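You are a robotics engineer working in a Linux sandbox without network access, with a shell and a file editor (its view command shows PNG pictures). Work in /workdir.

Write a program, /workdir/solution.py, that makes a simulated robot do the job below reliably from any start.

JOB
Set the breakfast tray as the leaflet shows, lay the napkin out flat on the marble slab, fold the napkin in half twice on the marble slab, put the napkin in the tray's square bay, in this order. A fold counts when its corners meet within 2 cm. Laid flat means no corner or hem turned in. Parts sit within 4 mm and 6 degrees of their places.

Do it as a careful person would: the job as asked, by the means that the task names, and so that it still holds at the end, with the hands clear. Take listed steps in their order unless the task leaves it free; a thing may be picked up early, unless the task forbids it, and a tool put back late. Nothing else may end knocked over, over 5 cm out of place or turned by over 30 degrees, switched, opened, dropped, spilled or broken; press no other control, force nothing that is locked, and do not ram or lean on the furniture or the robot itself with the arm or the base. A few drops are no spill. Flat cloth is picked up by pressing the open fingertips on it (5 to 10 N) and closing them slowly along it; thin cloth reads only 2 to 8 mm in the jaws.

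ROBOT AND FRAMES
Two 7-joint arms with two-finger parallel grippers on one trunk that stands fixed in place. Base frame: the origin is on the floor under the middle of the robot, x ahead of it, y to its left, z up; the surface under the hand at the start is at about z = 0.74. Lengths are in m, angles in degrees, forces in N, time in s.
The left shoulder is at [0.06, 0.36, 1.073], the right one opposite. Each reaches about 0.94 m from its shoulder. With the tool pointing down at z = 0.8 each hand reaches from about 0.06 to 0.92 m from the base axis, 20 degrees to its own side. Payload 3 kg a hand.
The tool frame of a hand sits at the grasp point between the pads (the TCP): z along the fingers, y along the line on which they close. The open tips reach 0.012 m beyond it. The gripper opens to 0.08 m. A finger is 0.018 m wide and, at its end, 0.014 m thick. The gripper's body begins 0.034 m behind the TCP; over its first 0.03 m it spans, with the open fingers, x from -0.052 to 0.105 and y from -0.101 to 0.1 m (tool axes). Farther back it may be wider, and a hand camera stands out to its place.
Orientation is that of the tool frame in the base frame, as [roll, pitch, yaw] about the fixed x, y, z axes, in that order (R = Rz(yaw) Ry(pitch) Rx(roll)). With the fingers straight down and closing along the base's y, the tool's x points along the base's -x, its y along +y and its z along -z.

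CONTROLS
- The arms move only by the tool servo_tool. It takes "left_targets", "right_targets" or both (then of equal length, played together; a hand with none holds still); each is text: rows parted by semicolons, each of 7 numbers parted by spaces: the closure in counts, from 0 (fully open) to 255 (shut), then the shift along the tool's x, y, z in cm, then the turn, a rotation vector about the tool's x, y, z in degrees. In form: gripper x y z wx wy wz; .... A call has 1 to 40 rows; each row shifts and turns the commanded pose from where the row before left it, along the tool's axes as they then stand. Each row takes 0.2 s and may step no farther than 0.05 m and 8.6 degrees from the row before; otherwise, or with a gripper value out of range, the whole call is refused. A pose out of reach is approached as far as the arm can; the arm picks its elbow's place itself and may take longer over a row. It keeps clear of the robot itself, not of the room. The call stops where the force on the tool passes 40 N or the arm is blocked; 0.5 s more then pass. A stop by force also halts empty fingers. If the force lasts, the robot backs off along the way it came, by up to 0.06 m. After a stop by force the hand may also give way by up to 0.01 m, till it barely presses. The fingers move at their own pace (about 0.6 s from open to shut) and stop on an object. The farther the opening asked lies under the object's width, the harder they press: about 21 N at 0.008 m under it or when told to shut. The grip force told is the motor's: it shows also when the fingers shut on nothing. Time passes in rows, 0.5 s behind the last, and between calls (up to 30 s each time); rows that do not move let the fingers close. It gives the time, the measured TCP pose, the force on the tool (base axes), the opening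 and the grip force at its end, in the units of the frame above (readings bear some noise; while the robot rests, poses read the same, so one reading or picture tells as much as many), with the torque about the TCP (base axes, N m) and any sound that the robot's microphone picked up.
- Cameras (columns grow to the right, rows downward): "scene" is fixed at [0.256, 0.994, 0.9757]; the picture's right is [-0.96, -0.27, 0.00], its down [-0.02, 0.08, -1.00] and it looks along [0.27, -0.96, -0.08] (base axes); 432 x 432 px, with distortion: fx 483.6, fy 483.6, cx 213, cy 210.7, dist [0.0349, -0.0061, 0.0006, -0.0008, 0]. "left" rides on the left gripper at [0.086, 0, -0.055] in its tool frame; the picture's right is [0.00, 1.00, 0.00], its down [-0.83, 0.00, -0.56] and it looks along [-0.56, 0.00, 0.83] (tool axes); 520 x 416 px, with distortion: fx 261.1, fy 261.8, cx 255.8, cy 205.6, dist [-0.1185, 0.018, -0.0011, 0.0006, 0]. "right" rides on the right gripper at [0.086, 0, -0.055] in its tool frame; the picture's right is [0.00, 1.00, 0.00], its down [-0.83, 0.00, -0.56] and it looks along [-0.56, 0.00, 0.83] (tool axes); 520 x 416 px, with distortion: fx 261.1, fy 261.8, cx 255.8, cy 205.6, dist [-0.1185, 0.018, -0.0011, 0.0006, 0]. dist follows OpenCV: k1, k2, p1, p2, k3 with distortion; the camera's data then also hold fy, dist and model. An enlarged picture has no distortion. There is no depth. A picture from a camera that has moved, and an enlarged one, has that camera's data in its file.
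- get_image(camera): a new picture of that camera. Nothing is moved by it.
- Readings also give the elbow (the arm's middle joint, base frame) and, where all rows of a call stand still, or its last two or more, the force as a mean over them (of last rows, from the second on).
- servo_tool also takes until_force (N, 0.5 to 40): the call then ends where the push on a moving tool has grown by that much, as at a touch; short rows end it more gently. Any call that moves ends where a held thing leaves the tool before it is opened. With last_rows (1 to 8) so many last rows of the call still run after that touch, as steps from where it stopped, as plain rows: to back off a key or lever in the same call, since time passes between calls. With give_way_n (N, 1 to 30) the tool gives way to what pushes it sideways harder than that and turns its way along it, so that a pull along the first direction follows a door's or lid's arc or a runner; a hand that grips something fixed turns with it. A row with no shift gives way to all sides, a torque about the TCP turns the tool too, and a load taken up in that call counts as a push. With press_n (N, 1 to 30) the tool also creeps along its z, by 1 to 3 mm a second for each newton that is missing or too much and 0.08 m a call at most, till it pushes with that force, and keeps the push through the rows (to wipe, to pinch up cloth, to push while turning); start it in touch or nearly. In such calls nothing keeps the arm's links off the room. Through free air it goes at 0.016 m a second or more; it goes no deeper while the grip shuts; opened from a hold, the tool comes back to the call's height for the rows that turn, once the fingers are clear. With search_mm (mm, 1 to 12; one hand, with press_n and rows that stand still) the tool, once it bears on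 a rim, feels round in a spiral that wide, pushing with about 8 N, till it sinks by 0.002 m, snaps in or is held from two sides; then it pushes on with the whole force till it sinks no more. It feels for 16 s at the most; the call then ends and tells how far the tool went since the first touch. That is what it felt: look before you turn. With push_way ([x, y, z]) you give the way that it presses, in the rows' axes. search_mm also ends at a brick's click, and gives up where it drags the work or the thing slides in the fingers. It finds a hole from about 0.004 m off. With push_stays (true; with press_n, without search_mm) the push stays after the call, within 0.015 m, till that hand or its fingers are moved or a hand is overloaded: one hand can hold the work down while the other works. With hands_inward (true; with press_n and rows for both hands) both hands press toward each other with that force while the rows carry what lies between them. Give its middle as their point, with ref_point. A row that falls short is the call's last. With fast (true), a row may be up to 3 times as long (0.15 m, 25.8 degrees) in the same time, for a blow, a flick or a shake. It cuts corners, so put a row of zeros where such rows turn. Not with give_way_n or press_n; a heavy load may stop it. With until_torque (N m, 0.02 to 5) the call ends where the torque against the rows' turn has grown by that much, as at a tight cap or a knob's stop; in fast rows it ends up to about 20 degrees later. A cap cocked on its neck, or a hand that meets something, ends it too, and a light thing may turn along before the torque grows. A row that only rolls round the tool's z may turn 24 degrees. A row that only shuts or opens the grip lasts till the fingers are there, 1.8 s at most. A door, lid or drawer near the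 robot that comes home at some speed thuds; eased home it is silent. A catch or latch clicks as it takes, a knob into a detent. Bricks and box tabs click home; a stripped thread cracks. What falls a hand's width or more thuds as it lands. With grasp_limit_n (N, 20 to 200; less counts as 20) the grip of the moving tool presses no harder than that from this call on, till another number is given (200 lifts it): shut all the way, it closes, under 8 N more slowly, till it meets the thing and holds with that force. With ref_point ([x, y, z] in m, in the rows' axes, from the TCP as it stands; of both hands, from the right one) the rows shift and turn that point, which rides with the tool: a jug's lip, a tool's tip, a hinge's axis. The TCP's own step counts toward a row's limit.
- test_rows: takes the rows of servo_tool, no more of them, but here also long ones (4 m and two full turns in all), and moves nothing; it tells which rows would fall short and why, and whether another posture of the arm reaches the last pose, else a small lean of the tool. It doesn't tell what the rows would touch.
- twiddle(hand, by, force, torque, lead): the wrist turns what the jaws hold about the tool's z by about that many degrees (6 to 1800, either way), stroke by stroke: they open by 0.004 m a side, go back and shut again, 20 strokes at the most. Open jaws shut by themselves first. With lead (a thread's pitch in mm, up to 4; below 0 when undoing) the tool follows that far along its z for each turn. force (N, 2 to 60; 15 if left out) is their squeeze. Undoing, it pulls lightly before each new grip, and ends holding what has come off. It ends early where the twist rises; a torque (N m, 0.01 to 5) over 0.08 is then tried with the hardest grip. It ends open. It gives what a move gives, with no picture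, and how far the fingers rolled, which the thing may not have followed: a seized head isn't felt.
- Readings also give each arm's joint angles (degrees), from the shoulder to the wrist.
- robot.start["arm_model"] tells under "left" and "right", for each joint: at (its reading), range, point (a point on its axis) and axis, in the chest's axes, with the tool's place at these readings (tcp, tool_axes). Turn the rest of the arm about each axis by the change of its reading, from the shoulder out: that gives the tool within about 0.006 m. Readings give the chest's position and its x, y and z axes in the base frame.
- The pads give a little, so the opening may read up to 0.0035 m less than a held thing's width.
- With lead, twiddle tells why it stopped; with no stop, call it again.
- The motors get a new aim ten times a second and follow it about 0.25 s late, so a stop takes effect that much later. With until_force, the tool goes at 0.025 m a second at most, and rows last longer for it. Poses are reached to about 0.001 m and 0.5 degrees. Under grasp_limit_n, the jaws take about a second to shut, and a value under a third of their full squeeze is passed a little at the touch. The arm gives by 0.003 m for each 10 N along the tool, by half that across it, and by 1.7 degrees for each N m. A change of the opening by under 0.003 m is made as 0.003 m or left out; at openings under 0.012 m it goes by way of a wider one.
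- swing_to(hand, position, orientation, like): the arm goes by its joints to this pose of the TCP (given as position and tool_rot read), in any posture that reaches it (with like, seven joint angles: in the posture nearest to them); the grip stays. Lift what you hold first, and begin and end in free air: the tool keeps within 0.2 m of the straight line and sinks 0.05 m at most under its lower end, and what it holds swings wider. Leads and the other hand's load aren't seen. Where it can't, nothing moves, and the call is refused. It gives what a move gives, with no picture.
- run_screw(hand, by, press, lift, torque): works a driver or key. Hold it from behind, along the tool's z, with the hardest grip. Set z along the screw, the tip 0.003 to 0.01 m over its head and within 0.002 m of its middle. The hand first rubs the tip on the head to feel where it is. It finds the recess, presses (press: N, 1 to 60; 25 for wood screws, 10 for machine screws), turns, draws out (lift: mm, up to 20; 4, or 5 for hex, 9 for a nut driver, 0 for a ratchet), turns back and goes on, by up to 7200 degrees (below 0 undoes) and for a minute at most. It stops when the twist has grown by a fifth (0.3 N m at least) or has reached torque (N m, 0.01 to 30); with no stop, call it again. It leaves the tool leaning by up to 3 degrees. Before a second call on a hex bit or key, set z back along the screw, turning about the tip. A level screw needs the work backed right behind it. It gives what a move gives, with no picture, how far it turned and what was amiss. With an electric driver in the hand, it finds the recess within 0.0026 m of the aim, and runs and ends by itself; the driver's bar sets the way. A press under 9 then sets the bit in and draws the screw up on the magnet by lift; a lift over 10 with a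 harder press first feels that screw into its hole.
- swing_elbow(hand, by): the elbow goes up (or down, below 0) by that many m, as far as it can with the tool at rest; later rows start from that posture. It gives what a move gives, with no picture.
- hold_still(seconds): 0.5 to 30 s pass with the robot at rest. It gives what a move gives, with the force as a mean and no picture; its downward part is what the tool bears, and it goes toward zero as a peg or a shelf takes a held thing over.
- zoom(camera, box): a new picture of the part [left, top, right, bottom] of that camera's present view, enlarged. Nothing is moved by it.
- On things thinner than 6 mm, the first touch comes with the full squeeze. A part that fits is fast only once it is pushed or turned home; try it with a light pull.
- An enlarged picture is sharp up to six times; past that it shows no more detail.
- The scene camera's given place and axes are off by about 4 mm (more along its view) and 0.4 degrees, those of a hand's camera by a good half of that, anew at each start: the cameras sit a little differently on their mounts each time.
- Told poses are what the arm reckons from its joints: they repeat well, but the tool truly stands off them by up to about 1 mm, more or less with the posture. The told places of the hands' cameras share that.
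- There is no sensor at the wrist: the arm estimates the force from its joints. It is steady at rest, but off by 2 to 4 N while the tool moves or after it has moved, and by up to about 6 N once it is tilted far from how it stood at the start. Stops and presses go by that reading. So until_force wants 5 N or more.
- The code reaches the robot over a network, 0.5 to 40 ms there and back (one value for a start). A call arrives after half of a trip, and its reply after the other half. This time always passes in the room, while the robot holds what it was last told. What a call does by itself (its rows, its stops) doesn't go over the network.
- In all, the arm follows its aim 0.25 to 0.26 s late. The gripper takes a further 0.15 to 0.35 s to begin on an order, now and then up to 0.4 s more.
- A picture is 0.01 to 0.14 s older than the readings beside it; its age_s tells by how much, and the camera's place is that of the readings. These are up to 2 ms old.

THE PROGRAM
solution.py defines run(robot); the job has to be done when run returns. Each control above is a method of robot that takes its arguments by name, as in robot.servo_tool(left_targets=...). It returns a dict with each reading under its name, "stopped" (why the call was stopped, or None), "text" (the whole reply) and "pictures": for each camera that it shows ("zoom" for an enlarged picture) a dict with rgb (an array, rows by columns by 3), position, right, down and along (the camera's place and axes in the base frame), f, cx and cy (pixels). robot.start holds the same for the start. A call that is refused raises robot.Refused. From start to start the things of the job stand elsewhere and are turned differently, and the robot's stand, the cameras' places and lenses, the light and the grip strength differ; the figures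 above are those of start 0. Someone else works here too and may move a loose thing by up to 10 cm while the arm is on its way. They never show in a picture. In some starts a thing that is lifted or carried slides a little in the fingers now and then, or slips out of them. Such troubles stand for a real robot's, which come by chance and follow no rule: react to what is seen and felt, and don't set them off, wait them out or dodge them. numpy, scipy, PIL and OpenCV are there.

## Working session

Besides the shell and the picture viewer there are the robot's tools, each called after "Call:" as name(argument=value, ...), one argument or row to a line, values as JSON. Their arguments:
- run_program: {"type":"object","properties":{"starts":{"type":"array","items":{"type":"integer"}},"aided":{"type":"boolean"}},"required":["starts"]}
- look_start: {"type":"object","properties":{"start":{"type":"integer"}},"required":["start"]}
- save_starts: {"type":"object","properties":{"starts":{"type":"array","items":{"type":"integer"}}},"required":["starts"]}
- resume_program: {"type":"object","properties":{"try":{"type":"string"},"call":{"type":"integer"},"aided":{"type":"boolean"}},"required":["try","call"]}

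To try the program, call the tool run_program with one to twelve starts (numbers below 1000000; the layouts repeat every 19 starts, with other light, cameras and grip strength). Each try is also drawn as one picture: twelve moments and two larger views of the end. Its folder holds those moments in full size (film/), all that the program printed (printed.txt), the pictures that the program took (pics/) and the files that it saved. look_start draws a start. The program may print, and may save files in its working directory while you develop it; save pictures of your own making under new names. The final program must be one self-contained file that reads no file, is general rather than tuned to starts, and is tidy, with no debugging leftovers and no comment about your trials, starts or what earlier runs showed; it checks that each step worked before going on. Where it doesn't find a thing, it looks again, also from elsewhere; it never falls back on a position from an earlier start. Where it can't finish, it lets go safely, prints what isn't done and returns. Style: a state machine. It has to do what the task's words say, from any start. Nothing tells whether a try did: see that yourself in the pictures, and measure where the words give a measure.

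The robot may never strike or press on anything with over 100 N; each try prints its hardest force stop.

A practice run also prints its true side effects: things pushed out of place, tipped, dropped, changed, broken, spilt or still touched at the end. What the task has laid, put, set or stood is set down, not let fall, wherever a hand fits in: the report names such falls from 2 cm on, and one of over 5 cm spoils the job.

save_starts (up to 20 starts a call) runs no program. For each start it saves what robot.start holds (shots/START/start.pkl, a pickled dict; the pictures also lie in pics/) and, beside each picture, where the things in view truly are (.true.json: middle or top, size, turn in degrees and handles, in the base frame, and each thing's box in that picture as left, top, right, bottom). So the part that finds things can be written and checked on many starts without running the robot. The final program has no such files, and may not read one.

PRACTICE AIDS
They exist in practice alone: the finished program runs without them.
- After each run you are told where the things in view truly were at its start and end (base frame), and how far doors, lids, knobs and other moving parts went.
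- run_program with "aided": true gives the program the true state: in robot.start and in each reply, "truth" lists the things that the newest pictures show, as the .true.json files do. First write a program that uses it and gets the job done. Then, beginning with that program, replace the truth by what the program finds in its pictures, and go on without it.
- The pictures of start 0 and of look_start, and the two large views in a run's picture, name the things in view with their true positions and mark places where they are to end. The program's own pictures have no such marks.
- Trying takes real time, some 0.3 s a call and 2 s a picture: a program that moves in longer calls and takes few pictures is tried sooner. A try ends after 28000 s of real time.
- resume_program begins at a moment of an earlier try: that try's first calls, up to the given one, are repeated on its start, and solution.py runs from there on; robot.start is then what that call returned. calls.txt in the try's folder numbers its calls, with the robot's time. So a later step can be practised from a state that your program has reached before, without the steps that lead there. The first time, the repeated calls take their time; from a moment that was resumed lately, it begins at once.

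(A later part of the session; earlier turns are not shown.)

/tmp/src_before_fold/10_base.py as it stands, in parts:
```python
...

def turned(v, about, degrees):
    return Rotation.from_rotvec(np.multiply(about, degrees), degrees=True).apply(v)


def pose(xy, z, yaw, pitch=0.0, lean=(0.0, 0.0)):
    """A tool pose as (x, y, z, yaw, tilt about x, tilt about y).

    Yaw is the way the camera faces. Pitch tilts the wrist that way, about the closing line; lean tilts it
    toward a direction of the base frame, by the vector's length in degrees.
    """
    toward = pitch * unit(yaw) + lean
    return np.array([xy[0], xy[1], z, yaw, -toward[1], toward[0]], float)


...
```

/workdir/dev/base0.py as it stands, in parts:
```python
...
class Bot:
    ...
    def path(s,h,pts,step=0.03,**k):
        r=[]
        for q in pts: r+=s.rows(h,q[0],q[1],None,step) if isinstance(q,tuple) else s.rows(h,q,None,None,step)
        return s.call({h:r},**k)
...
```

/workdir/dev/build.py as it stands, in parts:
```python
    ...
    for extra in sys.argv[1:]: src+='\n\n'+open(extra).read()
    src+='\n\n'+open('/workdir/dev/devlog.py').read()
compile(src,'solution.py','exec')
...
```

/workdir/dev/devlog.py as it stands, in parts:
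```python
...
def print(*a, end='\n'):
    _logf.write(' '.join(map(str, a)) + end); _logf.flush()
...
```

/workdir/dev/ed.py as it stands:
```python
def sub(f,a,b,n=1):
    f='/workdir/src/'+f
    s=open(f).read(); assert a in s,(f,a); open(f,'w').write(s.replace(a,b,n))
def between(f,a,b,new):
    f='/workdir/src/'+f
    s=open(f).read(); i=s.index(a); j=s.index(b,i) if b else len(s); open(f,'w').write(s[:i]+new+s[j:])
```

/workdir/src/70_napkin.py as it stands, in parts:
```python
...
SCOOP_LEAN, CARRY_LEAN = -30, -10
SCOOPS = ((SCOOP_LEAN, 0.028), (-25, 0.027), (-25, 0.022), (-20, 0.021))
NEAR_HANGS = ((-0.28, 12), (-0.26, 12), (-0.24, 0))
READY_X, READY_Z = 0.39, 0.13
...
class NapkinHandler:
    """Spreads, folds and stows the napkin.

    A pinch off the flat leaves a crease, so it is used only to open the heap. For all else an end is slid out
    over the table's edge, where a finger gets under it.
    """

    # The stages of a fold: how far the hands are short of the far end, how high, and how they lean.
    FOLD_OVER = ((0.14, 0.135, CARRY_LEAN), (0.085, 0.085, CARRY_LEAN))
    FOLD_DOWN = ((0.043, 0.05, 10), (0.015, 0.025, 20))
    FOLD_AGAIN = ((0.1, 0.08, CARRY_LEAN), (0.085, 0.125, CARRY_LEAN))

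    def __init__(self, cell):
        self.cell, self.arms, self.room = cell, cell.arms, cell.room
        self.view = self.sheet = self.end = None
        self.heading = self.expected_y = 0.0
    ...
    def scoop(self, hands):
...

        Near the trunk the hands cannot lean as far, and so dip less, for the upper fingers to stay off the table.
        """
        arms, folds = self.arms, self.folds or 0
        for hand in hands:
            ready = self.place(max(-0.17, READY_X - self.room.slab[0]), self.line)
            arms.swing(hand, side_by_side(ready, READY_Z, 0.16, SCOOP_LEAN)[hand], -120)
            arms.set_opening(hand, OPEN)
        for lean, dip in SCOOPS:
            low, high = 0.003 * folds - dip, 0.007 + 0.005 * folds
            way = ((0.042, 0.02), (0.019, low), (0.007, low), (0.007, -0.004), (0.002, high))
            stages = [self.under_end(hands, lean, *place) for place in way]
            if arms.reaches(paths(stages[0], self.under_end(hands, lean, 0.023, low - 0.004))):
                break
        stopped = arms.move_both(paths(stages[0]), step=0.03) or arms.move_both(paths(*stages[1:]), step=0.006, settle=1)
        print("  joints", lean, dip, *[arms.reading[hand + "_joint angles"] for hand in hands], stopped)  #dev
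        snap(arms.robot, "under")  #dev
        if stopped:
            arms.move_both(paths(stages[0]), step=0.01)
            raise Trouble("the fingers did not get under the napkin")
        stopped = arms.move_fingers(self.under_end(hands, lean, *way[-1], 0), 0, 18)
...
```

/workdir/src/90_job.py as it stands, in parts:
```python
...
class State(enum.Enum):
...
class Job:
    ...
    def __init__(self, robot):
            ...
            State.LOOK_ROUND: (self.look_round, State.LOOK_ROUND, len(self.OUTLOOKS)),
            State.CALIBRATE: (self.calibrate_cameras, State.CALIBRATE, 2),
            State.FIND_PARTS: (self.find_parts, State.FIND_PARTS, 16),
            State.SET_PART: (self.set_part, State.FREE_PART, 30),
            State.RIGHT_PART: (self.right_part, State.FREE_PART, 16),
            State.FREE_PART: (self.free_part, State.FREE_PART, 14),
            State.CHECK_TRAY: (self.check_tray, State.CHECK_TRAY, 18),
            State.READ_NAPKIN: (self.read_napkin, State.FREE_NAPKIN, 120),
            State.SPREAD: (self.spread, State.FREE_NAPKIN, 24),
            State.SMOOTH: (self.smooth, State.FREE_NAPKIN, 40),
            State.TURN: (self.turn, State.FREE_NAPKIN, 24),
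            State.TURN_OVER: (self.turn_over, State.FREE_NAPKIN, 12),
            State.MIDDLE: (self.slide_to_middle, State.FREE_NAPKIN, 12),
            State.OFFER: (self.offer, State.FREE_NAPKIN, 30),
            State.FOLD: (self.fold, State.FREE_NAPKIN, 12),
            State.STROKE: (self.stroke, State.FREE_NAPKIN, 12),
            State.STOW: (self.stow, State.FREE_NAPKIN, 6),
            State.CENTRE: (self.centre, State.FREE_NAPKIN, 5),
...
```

```bash
cd /workdir; cat > dev/g10.py <<'E'
import glob,re,sys,numpy as np
R=[]
for d in sorted(glob.glob('/workdir/runs/05[6-9]*')+glob.glob('/workdir/runs/06[0-9]*')):
    try: L=open(d+'/log.txt').read().split('\n')
    except OSError: continue
    last=None;S=None
    for i,l in enumerate(L):
        if l.startswith('slab'): S=float(l.split('[')[1].split()[0]); S=round((S-.495)/.05)*.05+.495
        if l.startswith('NAP OFFER') and '[[' in l: last=(l.split()[1],np.array(eval(l[l.index('[['):l.index(']]')+2])))
        if l.startswith('  end '): end=[float(s.split()[0]) for s in re.findall(r'\[(.*?)\]',l)]
        if l.startswith('NAP shut') and last and S and last[0]=='OFFER'+sys.argv[1] and '[[' in l:
            T=np.array(eval(l[l.index('[['):l.index(']]')+2])); B=last[1]; k=np.argsort(B[:,0])[:2]
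            if sys.argv[1]=='0': k=k[np.argsort(-B[k,1])]
            else: k=k[np.argsort(T[k,2])]
            it=[x for x in L[i+1:i+3] if 'intool' in x]
            nxt=[x for x in L[i:i+60] if x.startswith('PAIRS FOLD') or x.startswith('Trouble')][:1]
            R.append((min(B[k,2]),d[-12:],'end %.0f %.0f'%tuple((-.225-e)*1000 for e in end),*['(%3.0f %3.0f)'%((S-.225-B[j,0])*1000,(B[j,2]-.74)*1000) for j in k],'z',np.round((T[k,2]-.74)*1000),re.sub(' +',' ',' '.join(it).replace('intool','')), (nxt[0].split()[7] if sys.argv[1]=='1' else nxt[0].split()[3]) if nxt and nxt[0][0]=='P' else 'TR'))
            last=None
for r in sorted(R,key=lambda r:r[0]): print(*r[1:])
E
python3 dev/g10.py 1; echo; python3 dev/g10.py 0 | head -24
```

```text
064_start378 end 23 22 (  8 -28) ( 23 -14) z [-29.  18.]  left 0.0022 [13.7 -0.5 3.6] right 0.0027 214/214
064_start378 end 20 20 ( 13 -24) ( 17 -20) z [-27.  14.]  left 0.0008 [13.5 -0.4 8.6] right 0.0032 TR
062_start317 end 20 20 ( 17 -12) ( 21 -15) z [-22.  28.]  left 0.0022 [ 8.3 -0.3 -7.5] right 0.0022 214/213
062_start316 end 19 19 (  2 -12) ( 20  -4) z [ 8. 31.]  left 0.0023 [17.3 -0.9 15.2] [ 14.7 0.1 -10.6] right 0.0024 31/29
060_start321 end 18 19 ( 15  -4) ( 21 -10) z [24. 35.]  left 0.002 [ 14.4 0.6 -16.5] [18.6 0.4 -4.3] right 0.0024 TR
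057_start208 end 26 27 ( 24  -9) ( 20  -7) z [28. 38.]  left 0.0029 [ 7.7 0.1 -19.2] [-5.1 -0.1 -6.2] right 0.0026 24/24
060_start327 end 20 19 ( 19  -9) ( 22  -1) z [26. 28.]  left 0.0022 [10.7 -0.1 -7.4] [10. -0.3 -5.1] right 0.0027 26/25
060_start330 end 21 18 ( 20   0) ( 20  -9) z [30. 31.]  left 0.0022 [10.1 0.8 -9.9] [ 6. 0.3 -10.8] right 0.0022 14/12
064_start372 end 18 18 ( 18  -9) ( 23  -9) z [26. 36.]  left 0.0025 [ 14.4 1. -16.3] [20.4 -0.3 -6.2] right 0.0022 18/18
059_start302 end 21 21 ( 21  -8) ( 20   0) z [26. 27.]  left 0.0026 [11.7 -0.4 -5. ] [12.6 1. -5.5] right 0.0024 23/22
062_start314 end 20 18 ( 17  -8) ( 23  -3) z [24. 29.]  left 0.0024 [10.9 0.7 -8.9] [12.4 -0.1 -3.7] right 0.0023 9/7
057_start206 end 26 24 ( 18  -7) ( 22  -2) z [27. 32.]  left 0.0023 [ 4.3 0. -12.4] [ 1.8 -0.8 -6.8] right 0.0023 11/9
064_start366 end 21 20 ( 21  -7) ( 22  -6) z [27. 30.]  left 0.0022 [ 9.1 -0.1 -9.9] [11.5 -0.6 -7. ] right 0.0022 8/7
057_start205 end 24 24 ( 12  -6) ( 19  -3) z [21. 30.]  left 0.0024 [17.2 -0.8 -0.5] [ 16.1 0.2 -10.2] right 0.0024 20/18
060_start320 end 17 18 ( 17  -6) ( 17   0) z [24. 25.]  left 0.0024 [14. -1.3 -5.4] [12.1 -1. -3.8] right 0.002 11/9
060_start324 end 19 20 ( 17  -6) ( 21   0) z [26. 29.]  left 0.0023 [13.5 0. -9.1] [12.8 -0.6 -5.9] right 0.002 10/9
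060_start326 end 21 20 ( 18  -5) ( 20  -1) z [30. 32.]  left 0.0025 [ 9.6 1.2 -10.5] [ 6.8 0.1 -8.5] right 0.0025 15/14
060_start329 end 21 20 ( 21  -5) ( 22  -5) z [27. 30.]  left 0.0024 [ 8.9 0. -9.9] [13.2 -0.5 -7.2] right 0.0024 14/14
062_start318 end 19 20 ( 20  -4) ( 22  -5) z [25. 29.]  left 0.0022 [17.3 0.1 -9.2] [20.7 0. -5. ] right 0.0022 8/8
064_start362 end 19 19 ( 17  -5) ( 21   1) z [27. 30.]  left 0.0024 [13.4 0.1 -9.6] [16.7 -0.4 -6.8] right 0.0024 11/11
064_start365 end 19 18 ( 18  -5) ( 27  -2) z [20. 29.]  left 0.0023 [17.4 0.1 -9.8] [21.3 -4.2 -2.4] right 0.0024 12/12
064_start376 end 20 19 ( 21  -5) ( 19   0) z [28. 28.]  left 0.0023 [15.6 -1.2 -9.7] [11.7 -0.4 -8.8] right 0.0023 10/8
064_start379 end 21 20 ( 13  -4) ( 19  -5) z [22. 30.]  left 0.0021 [17.3 -0.4 -0.5] [15.4 0.1 -9.3] right 0.0036 13/13
058_start191 end 20 20 ( 15  -4) ( 17  -2) z [21. 26.]  left 0.0022 [14.6 0.5 -5.4] [17.1 -0.2 -0.3] right 0.0021 8/8
060_start322 end 18 19 ( -2   3) ( 27  -4) z [ 3. 33.]  left 0.0029 [ 15.4 -0.8 -14.2] [11.7 -1.3 20.8] right 0.0025 38/36
062_start344 end 20 19 ( 19  -4) ( 22  -1) z [29. 33.]  left 0.0024 [ 11. 1.2 -13.1] [13.4 1. -8.9] right 0.0024 10/9
064_start370 end 17 15 ( 19  -4) ( 18   3) z [28. 33.]  left 0.0025 [17.4 0.6 -7. ] [ 10.9 1.6 -11.4] right 0.0022 16/14
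064_start373 end 20 19 ( 19  -4) ( 26  -3) z [22. 28.]  left 0.0022 [23.1 -0.7 -3.2] [ 18.5 -1.3 -10. ] right 0.0022 19/19
056_start190 end 17 15 (  6  -3) ( 15   3) z [ 3. 22.]  left 0.0016 [17.4 0.1 0.4] [19.5 -7.3 17.8] right 0.0019 195/194
059_start303 end 19 18 ( 10  12) ( 18  -3) z [24. 26.]  left 0.0022 [ 4. -0.8 -5.5] [17.1 -0.4 -4.6] right 0.0019 32/25
059_start309 end 20 19 (  7   9) ( 17  -3) z [17. 24.]  left 0.0029 [21.7 0. -3.2] [6.6 0.4 6.9] right 0.0022 18/15
059_start311 end 27 29 ( 15  -3) ( 21   9) z [21. 30.]  left 0.0022 [20. -0.5 -0.3] [ 17. -0.4 -10.4] right 0.0019 22/22
060_start328 end 20 20 ( 18  -3) ( 18  -1) z [25. 27.]  left 0.0023 [12.9 0.7 -6.4] [11.1 -0.4 -4.5] right 0.0022 12/12
064_start369 end 21 22 ( 20  -3) ( 24  -3) z [25. 30.]  left 0.0023 [ 13.8 -0.2 -11. ] [15.3 -0.9 -5.8] right 0.0023 8/8
064_start372 end 18 16 (  9  -1) ( 23  -3) z [15. 33.]  left 0.0022 [21.9 -3.9 3.3] [ 7. -0.5 -13.8] right 0.0022 25/25
057_start190 end 23 24 ( 20  -2) ( 19   4) z [23. 25.]  left 0.0024 [18.5 -1. -0.5] [18.3 -0.4 -2.4] right 0.0019 8/8
057_start207 end 27 22 ( 16  -2) ( 26  12) z [21. 35.]  left 0.0028 [ -0.6 0.1 -14.2] [22.8 -0.9 -1.3] right 0.0082 28/26
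059_start300 end 25 27 ( 14  -2) ( 20   3) z [21. 28.]  left 0.0024 [16. 0.3 -7.6] [19.8 -0.6 -0.3] right 0.0022 13/11
059_start306 end 19 19 ( 16  -2) ( 19  -2) z [24. 28.]  left 0.0023 [13.7 -0.9 -8.3] [17.1 -1.1 -4.1] right 0.0023 9/8
056_start194 end 18 20 (  9  -1) ( 12  11) z [21. 26.]  left 0.0022 [12.2 0.9 -4.3] [10.8 0.9 1.7] right 0.0022 23/22
058_start194 end 18 21 ( 12  -1) ( 14  11) z [23. 27.]  left 0.0022 [10.2 0.9 -6. ] [ 8.7 0.6 -1.4] right 0.0022 21/20
058_start205 end 19 20 (  7  -1) ( 14   5) z [16. 25.]  left 0.0024 [12.7 -0.2 -4.5] [13.8 -0.4 5.7] right 0.0024 13/11
059_start308 end 19 18 ( 10  -1) ( 14  12) z [17. 24.]  left 0.0024 [14.5 -0.3 -3.3] [14.3 -0.4 4.8] right 0.0021 19/18
060_start325 end 20 18 ( 20  -1) ( 21   0) z [28. 31.]  left 0.0023 [ 17.1 0.8 -11.5] [21.3 -0.5 -9.3] right 0.0023 13/12
056_start201 end 16 19 (  1   0) ( 12   8) z [ 0. 23.]  left 0.0015 [29.3 -4.1 21.1] [23.8 0.3 -2.4] right 0.0018 194/194
056_start206 end 18 17 ( 10   0) ( 10   7) z [18. 22.]  left 0.0023 [15.1 -0.1 -0.9] [11.6 -0.5 3.9] right 0.0023 10/7
058_start190 end 20 20 (  6   0) ( 18   6) z [ 7. 26.]  left 0.0019 [20.5 0. -4. ] [10.6 -8.7 14.3] right 0.0024 TR
059_start300 end 17 18 (  5   0) ( 11   6) z [ 7. 22.]  left 0.002 [18.6 0.6 -1.1] [21. -7.7 11.2] right 0.0024 TR
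059_start304 end 19 16 (  4   0) ( 15  14) z [ 4. 21.]  left 0.0022 [17.1 -1.2 0.5] [13.8 -8.1 16.5] right 0.0019 24/21
064_start361 end 15 18 (  9   0) ( 13   6) z [16. 26.]  left 0.0026 [12.6 0.3 -2.4] [17.6 -7.4 4.5] right 0.0022 19/19
064_start367 end 20 19 ( 19   0) ( 22   1) z [27. 32.]  left 0.0025 [ 7.2 -0.1 -11.3] [ 8.8 0.1 -5.6] right 0.0022 10/10
064_start378 end 20 20 ( 18   0) ( 23   0) z [24. 33.]  left 0.0022 [ 10.6 0.4 -12.9] [22.5 -2.8 -5.8] right 0.0022 20/14
057_start202 end 24 25 ( 18   2) ( 19   1) z [24. 27.]  left 0.0023 [13.5 0.3 -6.3] [16.8 -0.2 -3.5] right 0.0023 5/5
058_start190 end 20 20 ( 15   1) ( 18   2) z [17. 24.]  left 0.0024 [21.9 -0.3 -2.6] [23.6 -0.8 4.6] right 0.0022 17/14
058_start207 end 22 19 ( 18   1) ( 17   7) z [25. 25.]  left 0.0024 [11.5 -0.1 -3.8] [11.5 -0.1 -3.8] right 0.0024 13/10
059_start311 end 19 16 (  6   1) ( 11  11) z [ 9. 22.]  left 0.0019 [24.3 -3.9 11.7] [20.9 -0.1 -0.8] right 0.0019 TR
060_start331 end 17 18 ( 17   1) ( 18   1) z [23. 27.]  left 0.0024 [11.7 0.7 -5.7] [16.1 -0.3 -2.2] right 0.0021 10/10
056_start197 end 19 17 ( 13   2) ( 11   6) z [19. 22.]  left 0.0024 [17.1 0.5 -1.1] [13.4 -0.3 2.4] right 0.0024 11/11
056_start204 end 20 21 ( 12   2) ( 15   3) z [21. 28.]  left 0.0022 [14.6 0.3 -6.9] [17.4 -0.5 0.4] right 0.002 10/10
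057_start198 end 24 25 ( 11   3) ( 20   2) z [18. 29.]  left 0.0022 [12.6 -0.2 -8.1] [19.8 -1.2 3.3] right 0.0024 15/15
059_start301 end 20 16 (  8   2) ( 14   9) z [18. 25.]  left 0.0021 [18.1 0.7 -4.3] [19.8 -0.1 3.1] right 0.0018 10/10
059_start305 end 16 19 ( 11   2) (  9  11) z [22. 22.]  left 0.0024 [11.3 0.1 -0.3] [ 7.3 -0. 0.1] right 0.0024 17/16
056_start208 end 20 18 ( 15   3) ( 11   9) z [26. 26.]  left 0.0022 [10.8 0.3 -4.2] [11.9 1.2 -3.8] right 0.0024 8/6
056_start202 end 19 18 (  8   9) ( 15   4) z [20. 22.]  left 0.0023 [14.8 -0.5 -1.4] [19. 0.3 0.9] right 0.0018 9/9
058_start200 end 18 19 ( 11   4) ( 15   6) z [18. 26.]  left 0.0025 [12.2 -0.1 -4.8] [13.1 -0.6 4. ] right 0.0025 13/13
058_start203 end 19 20 ( 11   4) ( 17   8) z [17. 27.]  left 0.0023 [18. 0.6 -5.6] [25. -3.4 2.9] right 0.0023 25/17
056_start198 end 18 18 (  5   5) ( 12   7) z [15. 23.]  left 0.0022 [17.7 -0.4 -2.6] [20.5 -0.9 6.1] right 0.0022 11/11
058_start196 end 18 17 (  7   5) ( 12   7) z [16. 23.]  left 0.002 [18.1 0.1 -2.1] [19.9 -0.7 5.3] right 0.002 TR
062_start346 end 19 19 ( 16   6) ( 24   5) z [24. 33.]  left 0.0024 [ 12.5 -0.2 -14. ] [19.4 -0.1 -4.3] right 0.0021 12/12
058_start195 end 18 20 (  9   6) ( 13   6) z [19. 25.]  left 0.0024 [11.8 -0.1 -4.1] [16.5 -0.4 2.1] right 0.0021 18/16
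059_start310 end 19 16 (  9   7) ( 13   6) z [16. 22.]  left 0.0022 [15.7 -0.1 -2.1] [21.3 -1.2 3.5] right 0.0024 11/11
056_start196 end 16 17 (  4   7) ( 11   7) z [11. 18.]  left 0.0016 [20. 0.3 2.1] [24.6 2.1 10.8] right 0.0022 201/201
056_start195 end 16 16 ( 14   9) ( 13  14) z [23. 24.]  left 0.0024 [ 8.9 -0.4 -3. ] [13. -0.8 -2.6] right 0.0021 12/9

062_start313 end 18 17 (  9 -80) (  4 -83) z [-79. -82.]  left 0.0 right 0.0 TR
062_start313 end 19 19 (  9 -81) (  2 -83) z [-77. -81.]  left 0.0 right 0.0 TR
062_start313 end 20 19 ( 10 -81) (  2 -83) z [-79. -83.]  left 0.0 right 0.0 TR
062_start313 end 20 16 ( 10 -82) (  2 -82) z [-81. -81.]  left 0.0 right 0.0 TR
062_start313 end 17 18 ( 10 -80) (  2 -82) z [-80. -82.]  left 0.0 right 0.0 TR
062_start313 end 20 15 (  7 -52) (  8 -43) z [-52. -30.]  left 0.0 right 0.002 TR
062_start313 end 18 18 ( 15 -47) ( 10 -49) z [-48.  -7.]  left 0.0 right 0.002 [14.9 28.8 18. ] TR
062_start313 end 19 19 ( 10 -48) (  5 -48) z [-49. -24.]  left 0.0 right 0.002 TR
064_start361 end 17 22 ( 17  -7) ( 17 -21) z [27. 12.]  left 0.0019 [-2.2 1.2 -7.4] right 0.0024 [13.2 0.2 8.3] 16/5
062_start316 end 22 17 ( 12 -18) ( 17 -11) z [-13.  27.]  left 0.0 [ 12.1 -23.1 22.4] right 0.0018 [ 12.5 -0.2 -10.3] TR
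056_start202 end 16 19 ( 10 -13) ( 15 -17) z [23. 11.]  left 0.0016 [ 4.5 0.1 -5.8] right 0.0018 [15.4 -0.5 9.3] 14/14
062_start344 end 19 16 (  3 -17) (  8 -13) z [0. 5.]  left 0.0022 [ 8.7 0.4 21. ] right 0.0022 [14.1 0.3 15.5] 31/23
057_start205 end 16 17 (  5 -16) ( 20   1) z [11. 22.]  left 0.0024 [ 6.8 -1. 9.8] right 0.002 [ 7.5 -0.4 -4.4] TR
057_start208 end 18 17 ( 17 -16) ( 18  -9) z [25. 28.]  left 0.0018 [ 2.1 0.7 -7.2] right 0.0018 [ 15. -1.1 -11.6] TR
059_start309 end 17 17 (  9 -16) ( 13 -11) z [ 9. 22.]  left 0.0076 [ 6.5 -3.2 8.3] right 0.0083 [ 7.8 3.3 -6.5] TR
064_start378 end 19 16 ( 13 -16) ( 20  11) z [20. 29.]  left 0.0025 [ 2. -0.1 -2.5] right 0.0025 [ -5.3 -0.5 -13.1] TR
064_start373 end 16 19 (  8 -15) ( 21 -11) z [25. 13.]  left 0.0018 [ 4.9 0.1 -8.8] right 0.0022 [13.5 -0.4 8.2] 52/51
056_start208 end 13 16 ( 11   3) (  7 -14) z [19.  0.]  left 0.0018 [ 0.8 0.8 -0.2] right 0.0022 [15.7 0.1 20.3] 19/17
057_start203 end 18 18 (  7 -14) ( 17 -11) z [ 6. 29.]  left 0.0023 [12.8 -0.1 12.9] right 0.0019 [ 3.1 0.6 -13. ] 25/24
057_start205 end 18 18 ( 20  -6) ( 14 -14) z [29. 29.]  left 0.0016 [ 5. -0.5 -11.7] right 0.002 [ 8.8 0.2 -13.7] 19/16
058_start195 end 18 18 ( 17  -6) ( 11 -14) z [25. 23.]  left 0.0018 [ 5.9 -0.4 -8.2] right 0.0018 [16.8 0.2 -4.8] 14/1
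058_start205 end 18 17 ( 16 -14) ( 16  -7) z [27. 27.]  left 0.0016 [ 9.2 -0.2 -9.8] right 0.0016 [ 9.5 -0.6 -10.3] TR
059_start309 end 18 19 (  3 -10) ( 16 -14) z [12. 28.]  left 0.0022 [1.1 0. 6.2] right 0.0018 [ 11.6 -0.5 -10.8] 20/17
062_start346 end 19 18 ( 11 -14) ( 20  -8) z [26. 28.]  left 0.0016 [17.4 0.1 -3.8] right 0.0016 [ 5. 0.4 -12.2] 10/10
```

```bash
cd /workdir; for s in 372 373; do echo "=== $s"; grep -n "^NAP \(SMOOTH\|OFFER0\|shut\|taut\|k1\|end\|FOLD1\|STROKE1\)\|intool\|drawn\|  flat\|  taut\|  meet\|  v[0-9]* 99\|^== FOLD" runs/064_start$s/log.txt | cut -c1-200 > /tmp/x.txt; if [ $s = 372 ]; then awk '/== FOLD/{n++} n<2' /tmp/x.txt | tail -26; else awk '/== FOLD/{n++} n<3' /tmp/x.txt | tail -27; fi; done
```

```text
=== 372
201:  flat 10 0.91 [  0.371    0.0718 -91.5482] 00 0.98 [ 0.3716 -0.2497  0.0415] 11 0.82 [   0.6905    0.0679 -181.9818] 01 0.94 [ 0.6939 -0.2522 90.9087]
204:NAP SMOOTH0 [[0.372, -0.247, 0.741], [0.69, -0.248, 0.746], [0.689, 0.066, 0.741], [0.376, 0.075, 0.752]] 0.98 0.752
209:  flat 10 0.91 [  0.3713   0.0711 -91.0148] 00 0.98 [ 0.3721 -0.2501  0.5749] 11 0.82 [   0.6909    0.0679 -181.4484] 01 0.94 [ 0.6943 -0.2522 90.5749]
215:NAP OFFER0 [[0.302, -0.225, 0.737], [0.622, -0.225, 0.746], [0.619, 0.089, 0.741], [0.301, 0.095, 0.744]] 0.98 0.748
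222:== FOLD 697.7
227:NAP shut [[0.309, -0.221, 0.766], [0.617, -0.225, 0.746], [0.616, 0.088, 0.741], [0.306, 0.092, 0.765]] 0.98 0.766
228:  intool left 0.0018 [15.8  0.2 -8.4]
229:  intool right 0.0018 [10.8 -0.6 -6.6]
233:  taut 0.14361838145872705 0.15065477921393666 0.3211702158767986 0.0009169467373251042 [ 0.2 -3.7 -2.1] [-0.7  1.3 -0.6]
234:NAP taut [[0.366, -0.228, 0.909], [0.586, -0.223, 0.746], [0.587, 0.085, 0.741], [0.363, 0.099, 0.908]] 0.69 0.909
235:  intool left 0.0018 [15.9  0.2 -8.1]
236:  intool right 0.0018 [11.2 -0.4 -6.5]
239:NAP k1 [[0.495, -0.225, 0.834], [0.586, -0.223, 0.746], [0.587, 0.085, 0.741], [0.492, 0.098, 0.832]] 0.52 0.834
240:  v28 99 0.84 (0.584 0.090 -179)
241:  v29 99 0.83 (0.592 -0.223 97)
244:NAP end [[0.572, -0.224, 0.774], [0.591, -0.224, 0.746], [0.587, 0.086, 0.741], [0.562, 0.099, 0.772]] 0.5 0.774
245:  intool left 0.0018 [ 2.1 33.8 12.2] [15.7  0.1 -8.5]
246:  intool right 0.0018 [10.4  0.1 -6.8] [  6.6 -27.1  12.9]
247:  v31 99 0.85 (0.585 0.097 -177)
248:  v32 99 0.87 (0.595 -0.230 91)
249:  drawn [1, 3]
250:NAP FOLD1 [[0.59, -0.224, 0.748], [0.592, -0.224, 0.743], [0.587, 0.086, 0.741], [0.577, 0.1, 0.741]] 0.5 0.754
258:  meet 9.0 [333. 162.]
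262:NAP STROKE1 [[0.591, -0.222, 0.747], [0.593, -0.222, 0.741], [0.587, 0.085, 0.741], [0.579, 0.099, 0.741]] 0.5 0.754
270:  meet 9.0 [333. 162.]
271:  v37 99 0.83 (0.583 0.096 -177) 99 0.85 (0.432 0.095 -95)
=== 373
397:NAP SMOOTH0 [[0.79, 0.097, 0.745], [0.468, 0.105, 0.741], [0.461, -0.216, 0.744], [0.742, -0.181, 0.741]] 0.97 0.759
402:  flat 01 0.98 [  0.4704   0.1042 -91.4856] 11 0.97 [ 0.4653 -0.2167 -0.1849] 00 0.93 [   0.7911    0.0997 -180.1849] 00 0.58 [ 0.7859 -0.2072 88.8035]
405:NAP SMOOTH0 [[0.789, 0.096, 0.745], [0.468, 0.105, 0.741], [0.461, -0.216, 0.744], [0.77, -0.217, 0.754]] 0.99 0.754
410:  flat 01 0.98 [  0.4704   0.1039 -90.8491] 11 0.96 [ 0.4646 -0.2166 -0.7046] 00 0.93 [   0.7912    0.0993 -179.8374] 10 0.90 [ 0.7866 -0.2227 89.8735]
415:NAP OFFER0 [[0.724, 0.14, 0.746], [0.409, 0.146, 0.733], [0.398, -0.172, 0.731], [0.708, -0.173, 0.755]] 0.98 0.755
422:== FOLD 1225.0
427:NAP shut [[0.723, 0.135, 0.746], [0.411, 0.144, 0.758], [0.404, -0.168, 0.773], [0.698, -0.178, 0.755]] 0.97 0.773
428:  intool left 0.0018 [15.3  0.1 -0.2]
429:  intool right 0.0018 [  9.5   0.2 -16.1]
433:  taut 0.14392279451891418 0.15240328080458113 0.3205778175637095 0.00048262859807944104 [ 0.  -1.8 -1.6] [-0.2  3.6  0.9]
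434:NAP taut [[0.69, 0.133, 0.746], [0.464, 0.152, 0.901], [0.463, -0.176, 0.916], [0.668, -0.179, 0.755]] 0.7 0.916
435:  intool left 0.0018 [14.7  0.8  0.6]
436:  intool right 0.0018 [  9.8  -0.5 -15.3]
439:NAP k1 [[0.69, 0.133, 0.746], [0.599, 0.152, 0.824], [0.593, -0.175, 0.842], [0.668, -0.179, 0.754]] 0.52 0.842
440:  v65 99 0.82 (0.693 0.137 -179)
441:  v66 99 0.83 (0.690 -0.181 95)
444:NAP end [[0.691, 0.133, 0.746], [0.675, 0.146, 0.764], [0.672, -0.181, 0.78], [0.679, -0.182, 0.75]] 0.5 0.78
445:  intool left 0.0018 [ 1.7 21.5 11.4] [14.8  0.3  0. ]
446:  intool right 0.0018 [  8.9  -0.1 -15.8] [  7.3 -17.   10. ]
447:  v68 99 0.90 (0.687 0.147 -170)
448:  v69 99 0.86 (0.691 -0.188 90)
449:  drawn [-6, 1]
450:NAP FOLD1 [[0.692, 0.133, 0.746], [0.69, 0.14, 0.748], [0.703, -0.178, 0.747], [0.684, -0.185, 0.75]] 0.5 0.754
458:  meet 7.0 [336. 164.]
462:NAP STROKE1 [[0.694, 0.131, 0.745], [0.692, 0.138, 0.748], [0.704, -0.179, 0.745], [0.689, -0.188, 0.746]] 0.5 0.754
470:  meet 8.0 [333. 164.]
471:  v74 99 0.83 (0.691 0.143 -174) 99 0.84 (0.531 0.140 -90)
```

```bash
cd /workdir; cat > /tmp/e.py <<'E'
import sys; sys.path.insert(0,'/workdir/dev')
from ed import *
N='70_napkin.py'
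sub(N,'SCOOPS = ((SCOOP_LEAN, 0.028), (-25, 0.027), (-25, 0.022), (-20, 0.021))\n','')
sub(N,'''    # The stages of a fold:''','''    # The ways of getting under an end: the hands' lean, and how deep and how far out their lower fingers dip.
    SCOOPS = ((SCOOP_LEAN, 0.031, 0.028), (SCOOP_LEAN, 0.028, 0.019), (-25, 0.027, 0.019), (-25, 0.022, 0.019),
              (-20, 0.021, 0.019))
    # The stages of a fold:''')
sub(N,'for lean, dip in SCOOPS:','for lean, dip, out in self.SCOOPS:')
sub(N,'way = ((0.042, 0.02), (0.019, low),','way = ((0.042, 0.02), (out, low),')
sub(N,'lean, 0.023, low - 0.004)','lean, out + 0.004, low - 0.004)')
between('10_base.py','def turned(','def pose(','')
sub('90_job.py','State.FREE_NAPKIN, 24),\n            State.SMOOTH','State.FREE_NAPKIN, 18),\n            State.SMOOTH')
E
python3 /tmp/e.py; python3 dev/build.py final; cp solution.py /tmp/final.py; awk 'length>120{print FILENAME": "FNR": "length}' solution.py | wc -l; python3 -m pyflakes solution.py 2>&1 | head; cat dev/lint.py; cat src/20_calib.py src/25_outlines.py
```

```text
2679 lines
44
python3.13: No module named pyflakes
import ast,builtins,sys
t=ast.parse(open('/workdir/solution.py').read())
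names=set(dir(builtins))
for n in ast.walk(t):
    if isinstance(n,(ast.FunctionDef,ast.ClassDef)): names.add(n.name)
    elif isinstance(n,ast.Name) and not isinstance(n.ctx,ast.Load): names.add(n.id)
    elif isinstance(n,ast.arg): names.add(n.arg)
    elif isinstance(n,ast.alias): names.add((n.asname or n.name).split('.')[0])
    elif isinstance(n,ast.ExceptHandler) and n.name: names.add(n.name)
print('undefined',{n.id for n in ast.walk(t) if isinstance(n,ast.Name) and n.id not in names})
defs={n.name for n in ast.walk(t) if isinstance(n,ast.FunctionDef)}|{x.id for n in t.body if isinstance(n,ast.Assign) for x in ast.walk(n) if isinstance(x,ast.Name) and isinstance(x.ctx,ast.Store)}
used={n.attr for n in ast.walk(t) if isinstance(n,ast.Attribute)}|{n.id for n in ast.walk(t) if isinstance(n,ast.Name) and isinstance(n.ctx,ast.Load)}
print('unused',defs-used)
stored={n.attr for n in ast.walk(t) if isinstance(n,ast.Attribute) and not isinstance(n.ctx,ast.Load)}|names
print('attrs',{n.attr for n in ast.walk(t) if isinstance(n,ast.Attribute) and ast.unparse(n.value).split('.')[-1] in('self','arms','room','cell','napkin','setter','State') and n.attr not in stored})
# ---------------------------------------------------------------- camera calibration

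def redness(tones):
    """High on the napkin's red and pink checks, about zero on marble, wood and paper."""
    return tones[..., 0] - tones[..., 1]


def marble_tint(views, grid):
    """The colour cast of a camera, from its views of the slab."""
    tones = np.concatenate([t[seen] for t, seen in (view.tones_at(lift(grid, TABLE)) for view in views)])
    return views[0].white + np.median(tones[redness(tones) < np.median(redness(tones)) + 0.01, :2], 0)


def vein_matches(views, grid):
    """Pairs of pixels, in two views each, that show the same piece of the marble's veins."""
    half, slack = 20, 9
    plans = []
    for view in views:
        tones, seen = view.tones_at(lift(grid, TABLE))
        grey = tones[..., 2]
        tint = ndimage.gaussian_filter(norm(tones[..., :2] - np.median(tones[seen, :2], 0)), 3)
        usable = ndimage.binary_erosion(seen & (tint < 0.06), iterations=4)
        plans.append((ndimage.gaussian_filter(grey, 1.0) - ndimage.gaussian_filter(grey, 4), usable))
    matches = []
    for a, b in ((a, b) for a in range(len(views)) for b in range(a)):
        both = ndimage.minimum_filter(plans[a][1] & plans[b][1], 2 * half + 9, mode="constant")
        both[:half + slack] = both[-half - slack:] = both[:, :half + slack] = both[:, -half - slack:] = False
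        spots = np.argwhere(both[::16, ::16]) * 16
        found = []
        for i, j in spots:
            r = half + slack
            score = cv2.matchTemplate(plans[b][0][i - r:i + r + 1, j - r:j + r + 1],
                                      plans[a][0][i - half:i + half + 1, j - half:j + half + 1], cv2.TM_CCOEFF_NORMED)
            u, v = np.unravel_index(score.argmax(), score.shape)
            if score[u, v] < 0.65 or not (0 < u < 2 * slack and 0 < v < 2 * slack):
                continue
            near = score[u - 1:u + 2, v - 1:v + 2]
            slope = np.array([near[2, 1] - near[0, 1], near[1, 2] - near[1, 0]]) / 2
            twist = (near[2, 2] + near[0, 0] - near[0, 2] - near[2, 0]) / 4
            bend = -np.array([[near[2, 1] - 2 * near[1, 1] + near[0, 1], twist],
                              [twist, near[1, 2] - 2 * near[1, 1] + near[1, 0]]])
            if np.linalg.eigvalsh(bend)[0] > 0.015:
                shift = np.array([u, v]) - slack + np.linalg.solve(bend, slope)
                found.append((grid[i, j], grid[i, j] + shift * (grid[1, 0, 0] - grid[0, 0, 0])))
        if found:
            here, there = np.array(found).transpose(1, 0, 2)
            matches.append((views[a], views[a].project(lift(here, TABLE)),
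                            views[b], views[b].project(lift(there, TABLE))))
    return matches


def calibrate(views, grid):
    """The shift and turn of a camera on its mount that make its views of the slab agree, or None."""
    spread = np.array([0.003] * 3 + [np.radians(0.3)] * 3)
    to_tool = np.mean([v.tool[:3] + axes(v.tool) @ CAMERA_AT - v.told_position for v in views], 0)
    mount = np.zeros(6)

    def gaps(x):
        for view in views:
            view.correct(np.append(x * spread, to_tool))
        apart = [a.ground(here) - b.ground(there) for a, here, b, there in matches]
        return np.concatenate([np.concatenate(apart).ravel() / 0.0004, x * 2])

    for _ in range(2):
        matches = vein_matches(views, grid)
        if len(matches) < 3 or sum(len(m[1]) for m in matches) < 40:
            return None
        mount = optimize.least_squares(gaps, mount, loss="soft_l1").x
    return np.append(mount * spread, to_tool) if np.median(np.abs(gaps(mount))) < 1.5 else None
# ---------------------------------------------------------------- finding the slab, the tray and the leaflet

SLAB = np.array([0.41, 0.45])
TRAY = np.array([0.356, 0.222])
DECK, TRAY_FLOOR = 0.7575, 0.747
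BAY, BAY_SIDE = np.array([-0.067, 0.0]), 0.206
WELLS = {"egg cup": (0.1228, 0.0, 0.0225), "honey pot": (0.1388, 0.072, 0.0235), "beaker": (0.1388, -0.072, 0.0245),
         "salt shaker": (0.0668, 0.07, 0.0165), "butter pot": (0.0628, 0.0, 0.0185),
         "pepper shaker": (0.0668, -0.07, 0.0165)}
LEAFLET_WIDTH, LEAFLET_DEPTH, LEAFLET_FACE = 0.42, 0.193, 0.3
LEAFLET_RISE = np.array([0.4695, 0.0, 0.883])
BROWNER, PALER, DARKER = (1.5, 3.0, 0.0), (-4.0, -4.0, 0.0), (0.0, 0.0, -3.5)


def line_edges(corners, change, gap, closed=False):
    """Rows of point, outward normal and inward change of tone, along corners that run anticlockwise."""
    corners = np.array(corners, float)
    rows = []
    for a, b in zip(corners, np.roll(corners, -1, 0) if closed else corners[1:]):
        n = max(2, int(norm(b - a) / gap))
        for share in (np.arange(n) + 0.5) / n:
            rows.append([*(a + share * (b - a)), 0, *unit(bearing(b - a) - 90), 0, *change])
    return np.reshape(rows, (-1, 3, 3))


def rectangle(middle, size):
    return np.add(middle, np.multiply([(-1, -1), (1, -1), (1, 1), (-1, 1)], size) / 2)


def on_level(edges, z):
    return edges + [[0, 0, z], [0, 0, 0], [0, 0, 0]]


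def slab_edges():
    far_right, far_left = rectangle((0, 0), SLAB)[1:3] * [0.6, 1]
    near_right, near_left = rectangle((0, 0), SLAB)[[0, 3]]
    return on_level(line_edges([far_left, near_left, near_right, far_right], PALER, 0.015), TABLE)


def tray_edges(gap, filled=()):
    edges = [line_edges(rectangle((0, 0), TRAY - [0.008, 0]), BROWNER, 3 * gap, closed=True),
             line_edges(rectangle(BAY, BAY_SIDE), DARKER, 2 * gap, closed=True)]
    edges[0] = edges[0][np.abs(edges[0][:, 0, 0]) < 0.16]
    for name, (x, y, r) in WELLS.items():
        if name not in filled:
            ring = unit(np.linspace(0, 360, int(2 * np.pi * r / gap), endpoint=False))
            edges.append(np.stack([lift([x, y] + r * ring, 0), lift(ring, 0), lift(0 * ring, DARKER[2])], 1))
    return on_level(np.concatenate(edges), DECK)


def leaflet_edges():
    """The card's sides and the two brown trays that are printed on it, from the middle of its foot."""
    half = LEAFLET_WIDTH / 2
    edges = np.concatenate([
        line_edges([(0.01, -half), (0.2, -half)], np.negative(DARKER), 0.012),
        line_edges([(0.2, half), (0.01, half)], np.negative(DARKER), 0.012),
        line_edges(rectangle((0.0685, -0.125), (0.104, 0.064)), BROWNER, 0.012, closed=True),
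        line_edges([(0.125, 0.0375), (0.0375, 0.0905), (0.016, 0.0095), (0.1065, -0.039)], BROWNER, 0.012)])
    edges[:, :2] = edges[:, :2, :1] * LEAFLET_RISE + edges[:, :2] * [0, 1, 0]
    return on_level(edges, TABLE)


def outline_score(views, edges, frames, reach):
    """How well the edges, at each of these planar frames, agree with the views, and whether enough of them show."""
    forward, left = (lift(unit(frames[:, 2] + turn), 0) for turn in (0, 90))
    placed = edges[None, :, :2] @ np.stack([forward, left, np.broadcast_to(UP, forward.shape)], 1)[:, None]
    points, normals = placed[:, :, 0] + lift(frames, 0)[:, None], placed[:, :, 1]
    total = count = 0
    for view in views:
        (inner, seen), (outer, seen_too) = (view.tones_at(points + s * reach * normals) for s in (-1, 1))
        total += np.sum(np.tanh(np.sum((inner - outer) * edges[:, 2], -1)) * (seen & seen_too), 1)
        count += np.sum(seen & seen_too, 1)
    enough = min(0.4 * len(edges), 60)
    return total / np.maximum(count, enough), np.minimum(count / enough, 1)


def frames_around(frame, spans, steps):
    ranges = [np.arange(-round(span / step), round(span / step) + 1) * step for span, step in zip(spans, steps)]
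    return frame + np.stack(np.meshgrid(*ranges), -1).reshape(-1, 3)


def fit_outline(views, edges, frame, shift, turn, finest=0.001, rivals=0):
    """The planar frame, within that shift and turn of the given one, that suits the views best, and its score.

    So many rivals of the best rough fit are looked into as well, the first of them the given frame.
    """

    def ranked(frames, step):
        scores = [outline_score(views, edges, frames[i:i + 2000], max(0.8 * step, 0.0007))[0] for i in range(0, len(frames), 2000)]
        return frames[np.argsort(-np.concatenate(scores), kind="stable")]

    def refined(guess, step):
        while step > finest:
            step /= 2.2
            steps = np.array([step, step, 400 * step])
            guess = ranked(frames_around(guess, 3 * steps, steps), step)[0]
        return guess, outline_score(views, edges, guess[None], 0.0015)[0][0]

    rough = min(0.008, shift / 3)
    frames = ranked(frames_around(frame, (shift, shift, turn), (rough, rough, 400 * rough)), rough)
    guesses = [frames[0], frame]
    while len(guesses) <= rivals:
        frames = frames[norm(frames[:, :2] - frames[0, :2]) > 0.025]
        guesses.append(frames[0])
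    return max((refined(guess, rough) for guess in guesses[:rivals + 1]), key=lambda fit: fit[1])
```

```bash
cd /workdir; for f in src/*.py; do awk -v f=$f 'length>120 && $0 !~ /#dev$/ {print f": "FNR": "$0}' $f; done
```

```text
src/10_base.py: 316:             self.reading = self.robot.swing_to(hand=hand, position=goal[:3].tolist(), orientation=rot.tolist(), like=like)
src/25_outlines.py: 89:         scores = [outline_score(views, edges, frames[i:i + 2000], max(0.8 * step, 0.0007))[0] for i in range(0, len(frames), 2000)]
src/30_parts.py: 133:                 total += (contrast[seen].mean() + weakest) / 2 * self.colour_match(view, points, normals, foot[None], axis)[0]
src/30_parts.py: 171:         scores = np.concatenate([self.score(views, *self.foot_and_axis(some), 0.0035) for some in np.array_split(lies, 8)])
src/30_parts.py: 207:     "beaker": Shape([(22, 0), (22.7, 1.5), (27.1, 65.5), (26, 66)], [(23.6, 66)], (-0.42, -0.4, -1.1), (0.15, 0.12, 0.6)),
src/40_room.py: 137:             found.append((cost, [track[0], *track, track[-1], goal] if track[0, 2] > start[2] + 0.004 else [*track[1:], goal]))
src/50_tray.py: 117:         """Makes sure of the tray's place from over a seat. Where it has been moved, it is found again before all else."""
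src/50_tray.py: 186:                 found.append((np.log(clearance / 0.022) - twist / 300 - (abs(pitch) + 2 * abs(lean)) / 40 - 1.2 * strain, p))
src/50_tray.py: 205:             path = [shifted(plan.take, dz=0.1), plan.take, shifted(plan.take, dz=0.05), shifted(plan.put, dz=0.05), plan.put]
src/50_tray.py: 212:         """Free places that both hands reach, the first of them near the part's way from there and off the table's edge."""
src/50_tray.py: 219:         cost += 0.5 * (norm(spots - start[:2]) + norm(spots - room.tray[:2])) + 2 * np.maximum(room.slab[0] - 0.09 - spots[:, 0], 0)
src/55_fallen.py: 73:         stances = ((0, 55), (0, 50), (0, 45), (180, -25), (180, -20)) if upright else itertools.product((0, 180), (0, 20, -20, 40))
src/55_fallen.py: 81:                 puts = [self.setter.upright_at(pose(spot, 0, yaw), grip, spot) for spot in spots for yaw in range(-210, 211, 30)]
src/60_cloth.py: 76:     """The corner as told by the checks on that part of its own layer, which holds also where its tip is bent or other layers show."""
src/60_cloth.py: 78:     frame, score = fit_patch(view, points, gingham(points, corner.kind, 0.004), np.ones(len(points)), corner.frame, shift, turn, z)
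src/60_cloth.py: 91:     _, evenness = fit_patch(view, face, gingham(face, corner.kind, 0.005), np.ones(len(face)), frame, 0.004, 4, CLOTH + 0.004)
src/60_cloth.py: 99:     return Corner(np.append(to_world(sheet.frame, signs * sheet.size / 2), sheet.frame[2] + bearing(-signs) - 45), None, 0)
src/60_cloth.py: 162:     """The places to take the napkin by: its open corners, and places on its rim, scored by how like a corner they are."""
src/60_cloth.py: 168:         likeness = max([0.5] + [c.score - norm(c.frame[:2] - place) for c in corners if norm(c.frame[:2] - place) < 0.03])
src/70_napkin.py: 28:     """The yaw at which to take that hand's corner for the jaws to come square to the hem as it hangs between the hands."""
src/70_napkin.py: 44:         poses[hand] = pose(place, TABLE + z, frame[2] - 90 * s, 0, lean * unit(frame[2]) + outward * unit(frame[2] + 90 * s))
src/70_napkin.py: 91:         """Where an end has to lie for the fingers to get under it. Of two loose layers, the lower one may be shorter."""
src/70_napkin.py: 115:         return to_world(self.room.slab, make_grid((TABLE_EDGE + 0.003, -0.5), (self.leaflet_foot() + 0.03, 0.34), 0.0015))
src/70_napkin.py: 156:         corner = max((fit_corner(self.view, guess._replace(kind=kind), 0.014, 8) for kind in KINDS), key=lambda c: c.score)
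src/70_napkin.py: 188:             return {hand: sheet_corner(sheet, True, hand)._replace(kind=kind[::-1]) for hand, kind in self.kinds.items()}
src/70_napkin.py: 344:         stopped = arms.move(hand, pose(via, z, first[3]), pose(beyond, z, yaw + turn / 2), step=0.008, turn=4, press_n=4, settle=1)
src/70_napkin.py: 365:         self.drag(sheet.frame - half_turn, self.place(TABLE_EDGE + 0.03 + sheet.size[1] / 2, self.line) + half_turn, 0.13)
src/70_napkin.py: 389:         """Slides the napkin till the noted end sticks out over the table's edge: by its middle where it has to be turned.
src/70_napkin.py: 391:         An end that droops cannot be pushed back. So a turn stops short, and what is too far out is first pulled well in.
src/70_napkin.py: 405:         """The poses at the noted end that have the lower fingertips that far out from the table's edge and that far over it."""
src/70_napkin.py: 406:         places = self.end_places(*((0.022, 0.012) if self.folds == 1 else (0.016 if len(hands) == 2 else self.end.width / 2,) * 2))
src/70_napkin.py: 431:         stopped = arms.move_both(paths(stages[0]), step=0.03) or arms.move_both(paths(*stages[1:]), step=0.006, settle=1)
src/70_napkin.py: 467:         """Takes the napkin by a corner, where a close look shows that, or by a place on its rim, each time deeper in."""
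src/70_napkin.py: 512:         """Takes the napkin by the best grip alone and draws it out. Where no grip has room, as in the bay, it takes the middle."""
src/70_napkin.py: 573:                         self.abreast(-0.2, 0.15, half), self.abreast(-0.05, 0.06, half, -45), self.abreast(end - 0.04, 0.035, half, 0))
src/70_napkin.py: 598:                     arms.move_fingers({hand: at_height(end, arms.aim[hand][2])}, opening, round(opening / 0.006), press_n=4)
src/70_napkin.py: 661:         deeper = {hand: (1, 0.3)[folds] * (TABLE_EDGE - OVERHANG - place[0]) for hand, place in self.end_places().items()}
src/70_napkin.py: 669:                 goals = {hand: side_by_side(ahead(end, -back - deeper[hand]), z + 0.003 * folds, half, lean)[hand] for hand in HANDS}
src/70_napkin.py: 686:             corners = {hand: c._replace(frame=c.frame + lift(drawn[hand] * unit(heading), 0)) for hand, c in corners.items()}
src/70_napkin.py: 708:                 seen["left"] = seen["left"]._replace(frame=np.append(to_world(tips.frame, (-0.003, -0.002)), tips.frame[2]))
src/70_napkin.py: 723:             turning.append(pose(place, TABLE + 0.02 + 0.012 * share, heading + 90, 0, SCOOP_LEAN * max(1 - 2 * share, 0) * unit(room.slab[2])))
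src/70_napkin.py: 727:                    for x, y, z in ((0.01, 0.2, 0.05), (0.003, 0.14, 0.075), (0, 0.04, 0.075), (0, -0.01, 0.055), (0, -0.05, 0.042))]
src/90_job.py: 90:             undone += ["lay the napkin flat and fold it once", "fold it a second time", "put it in the bay"][self.napkin.folds or 0:]
src/90_job.py: 202:             if not (self.tries[State.SMOOTH] and napkin.lies_flat(FULLY_OUT if self.tries[State.SMOOTH] < 2 else WELL_OUT)):
```

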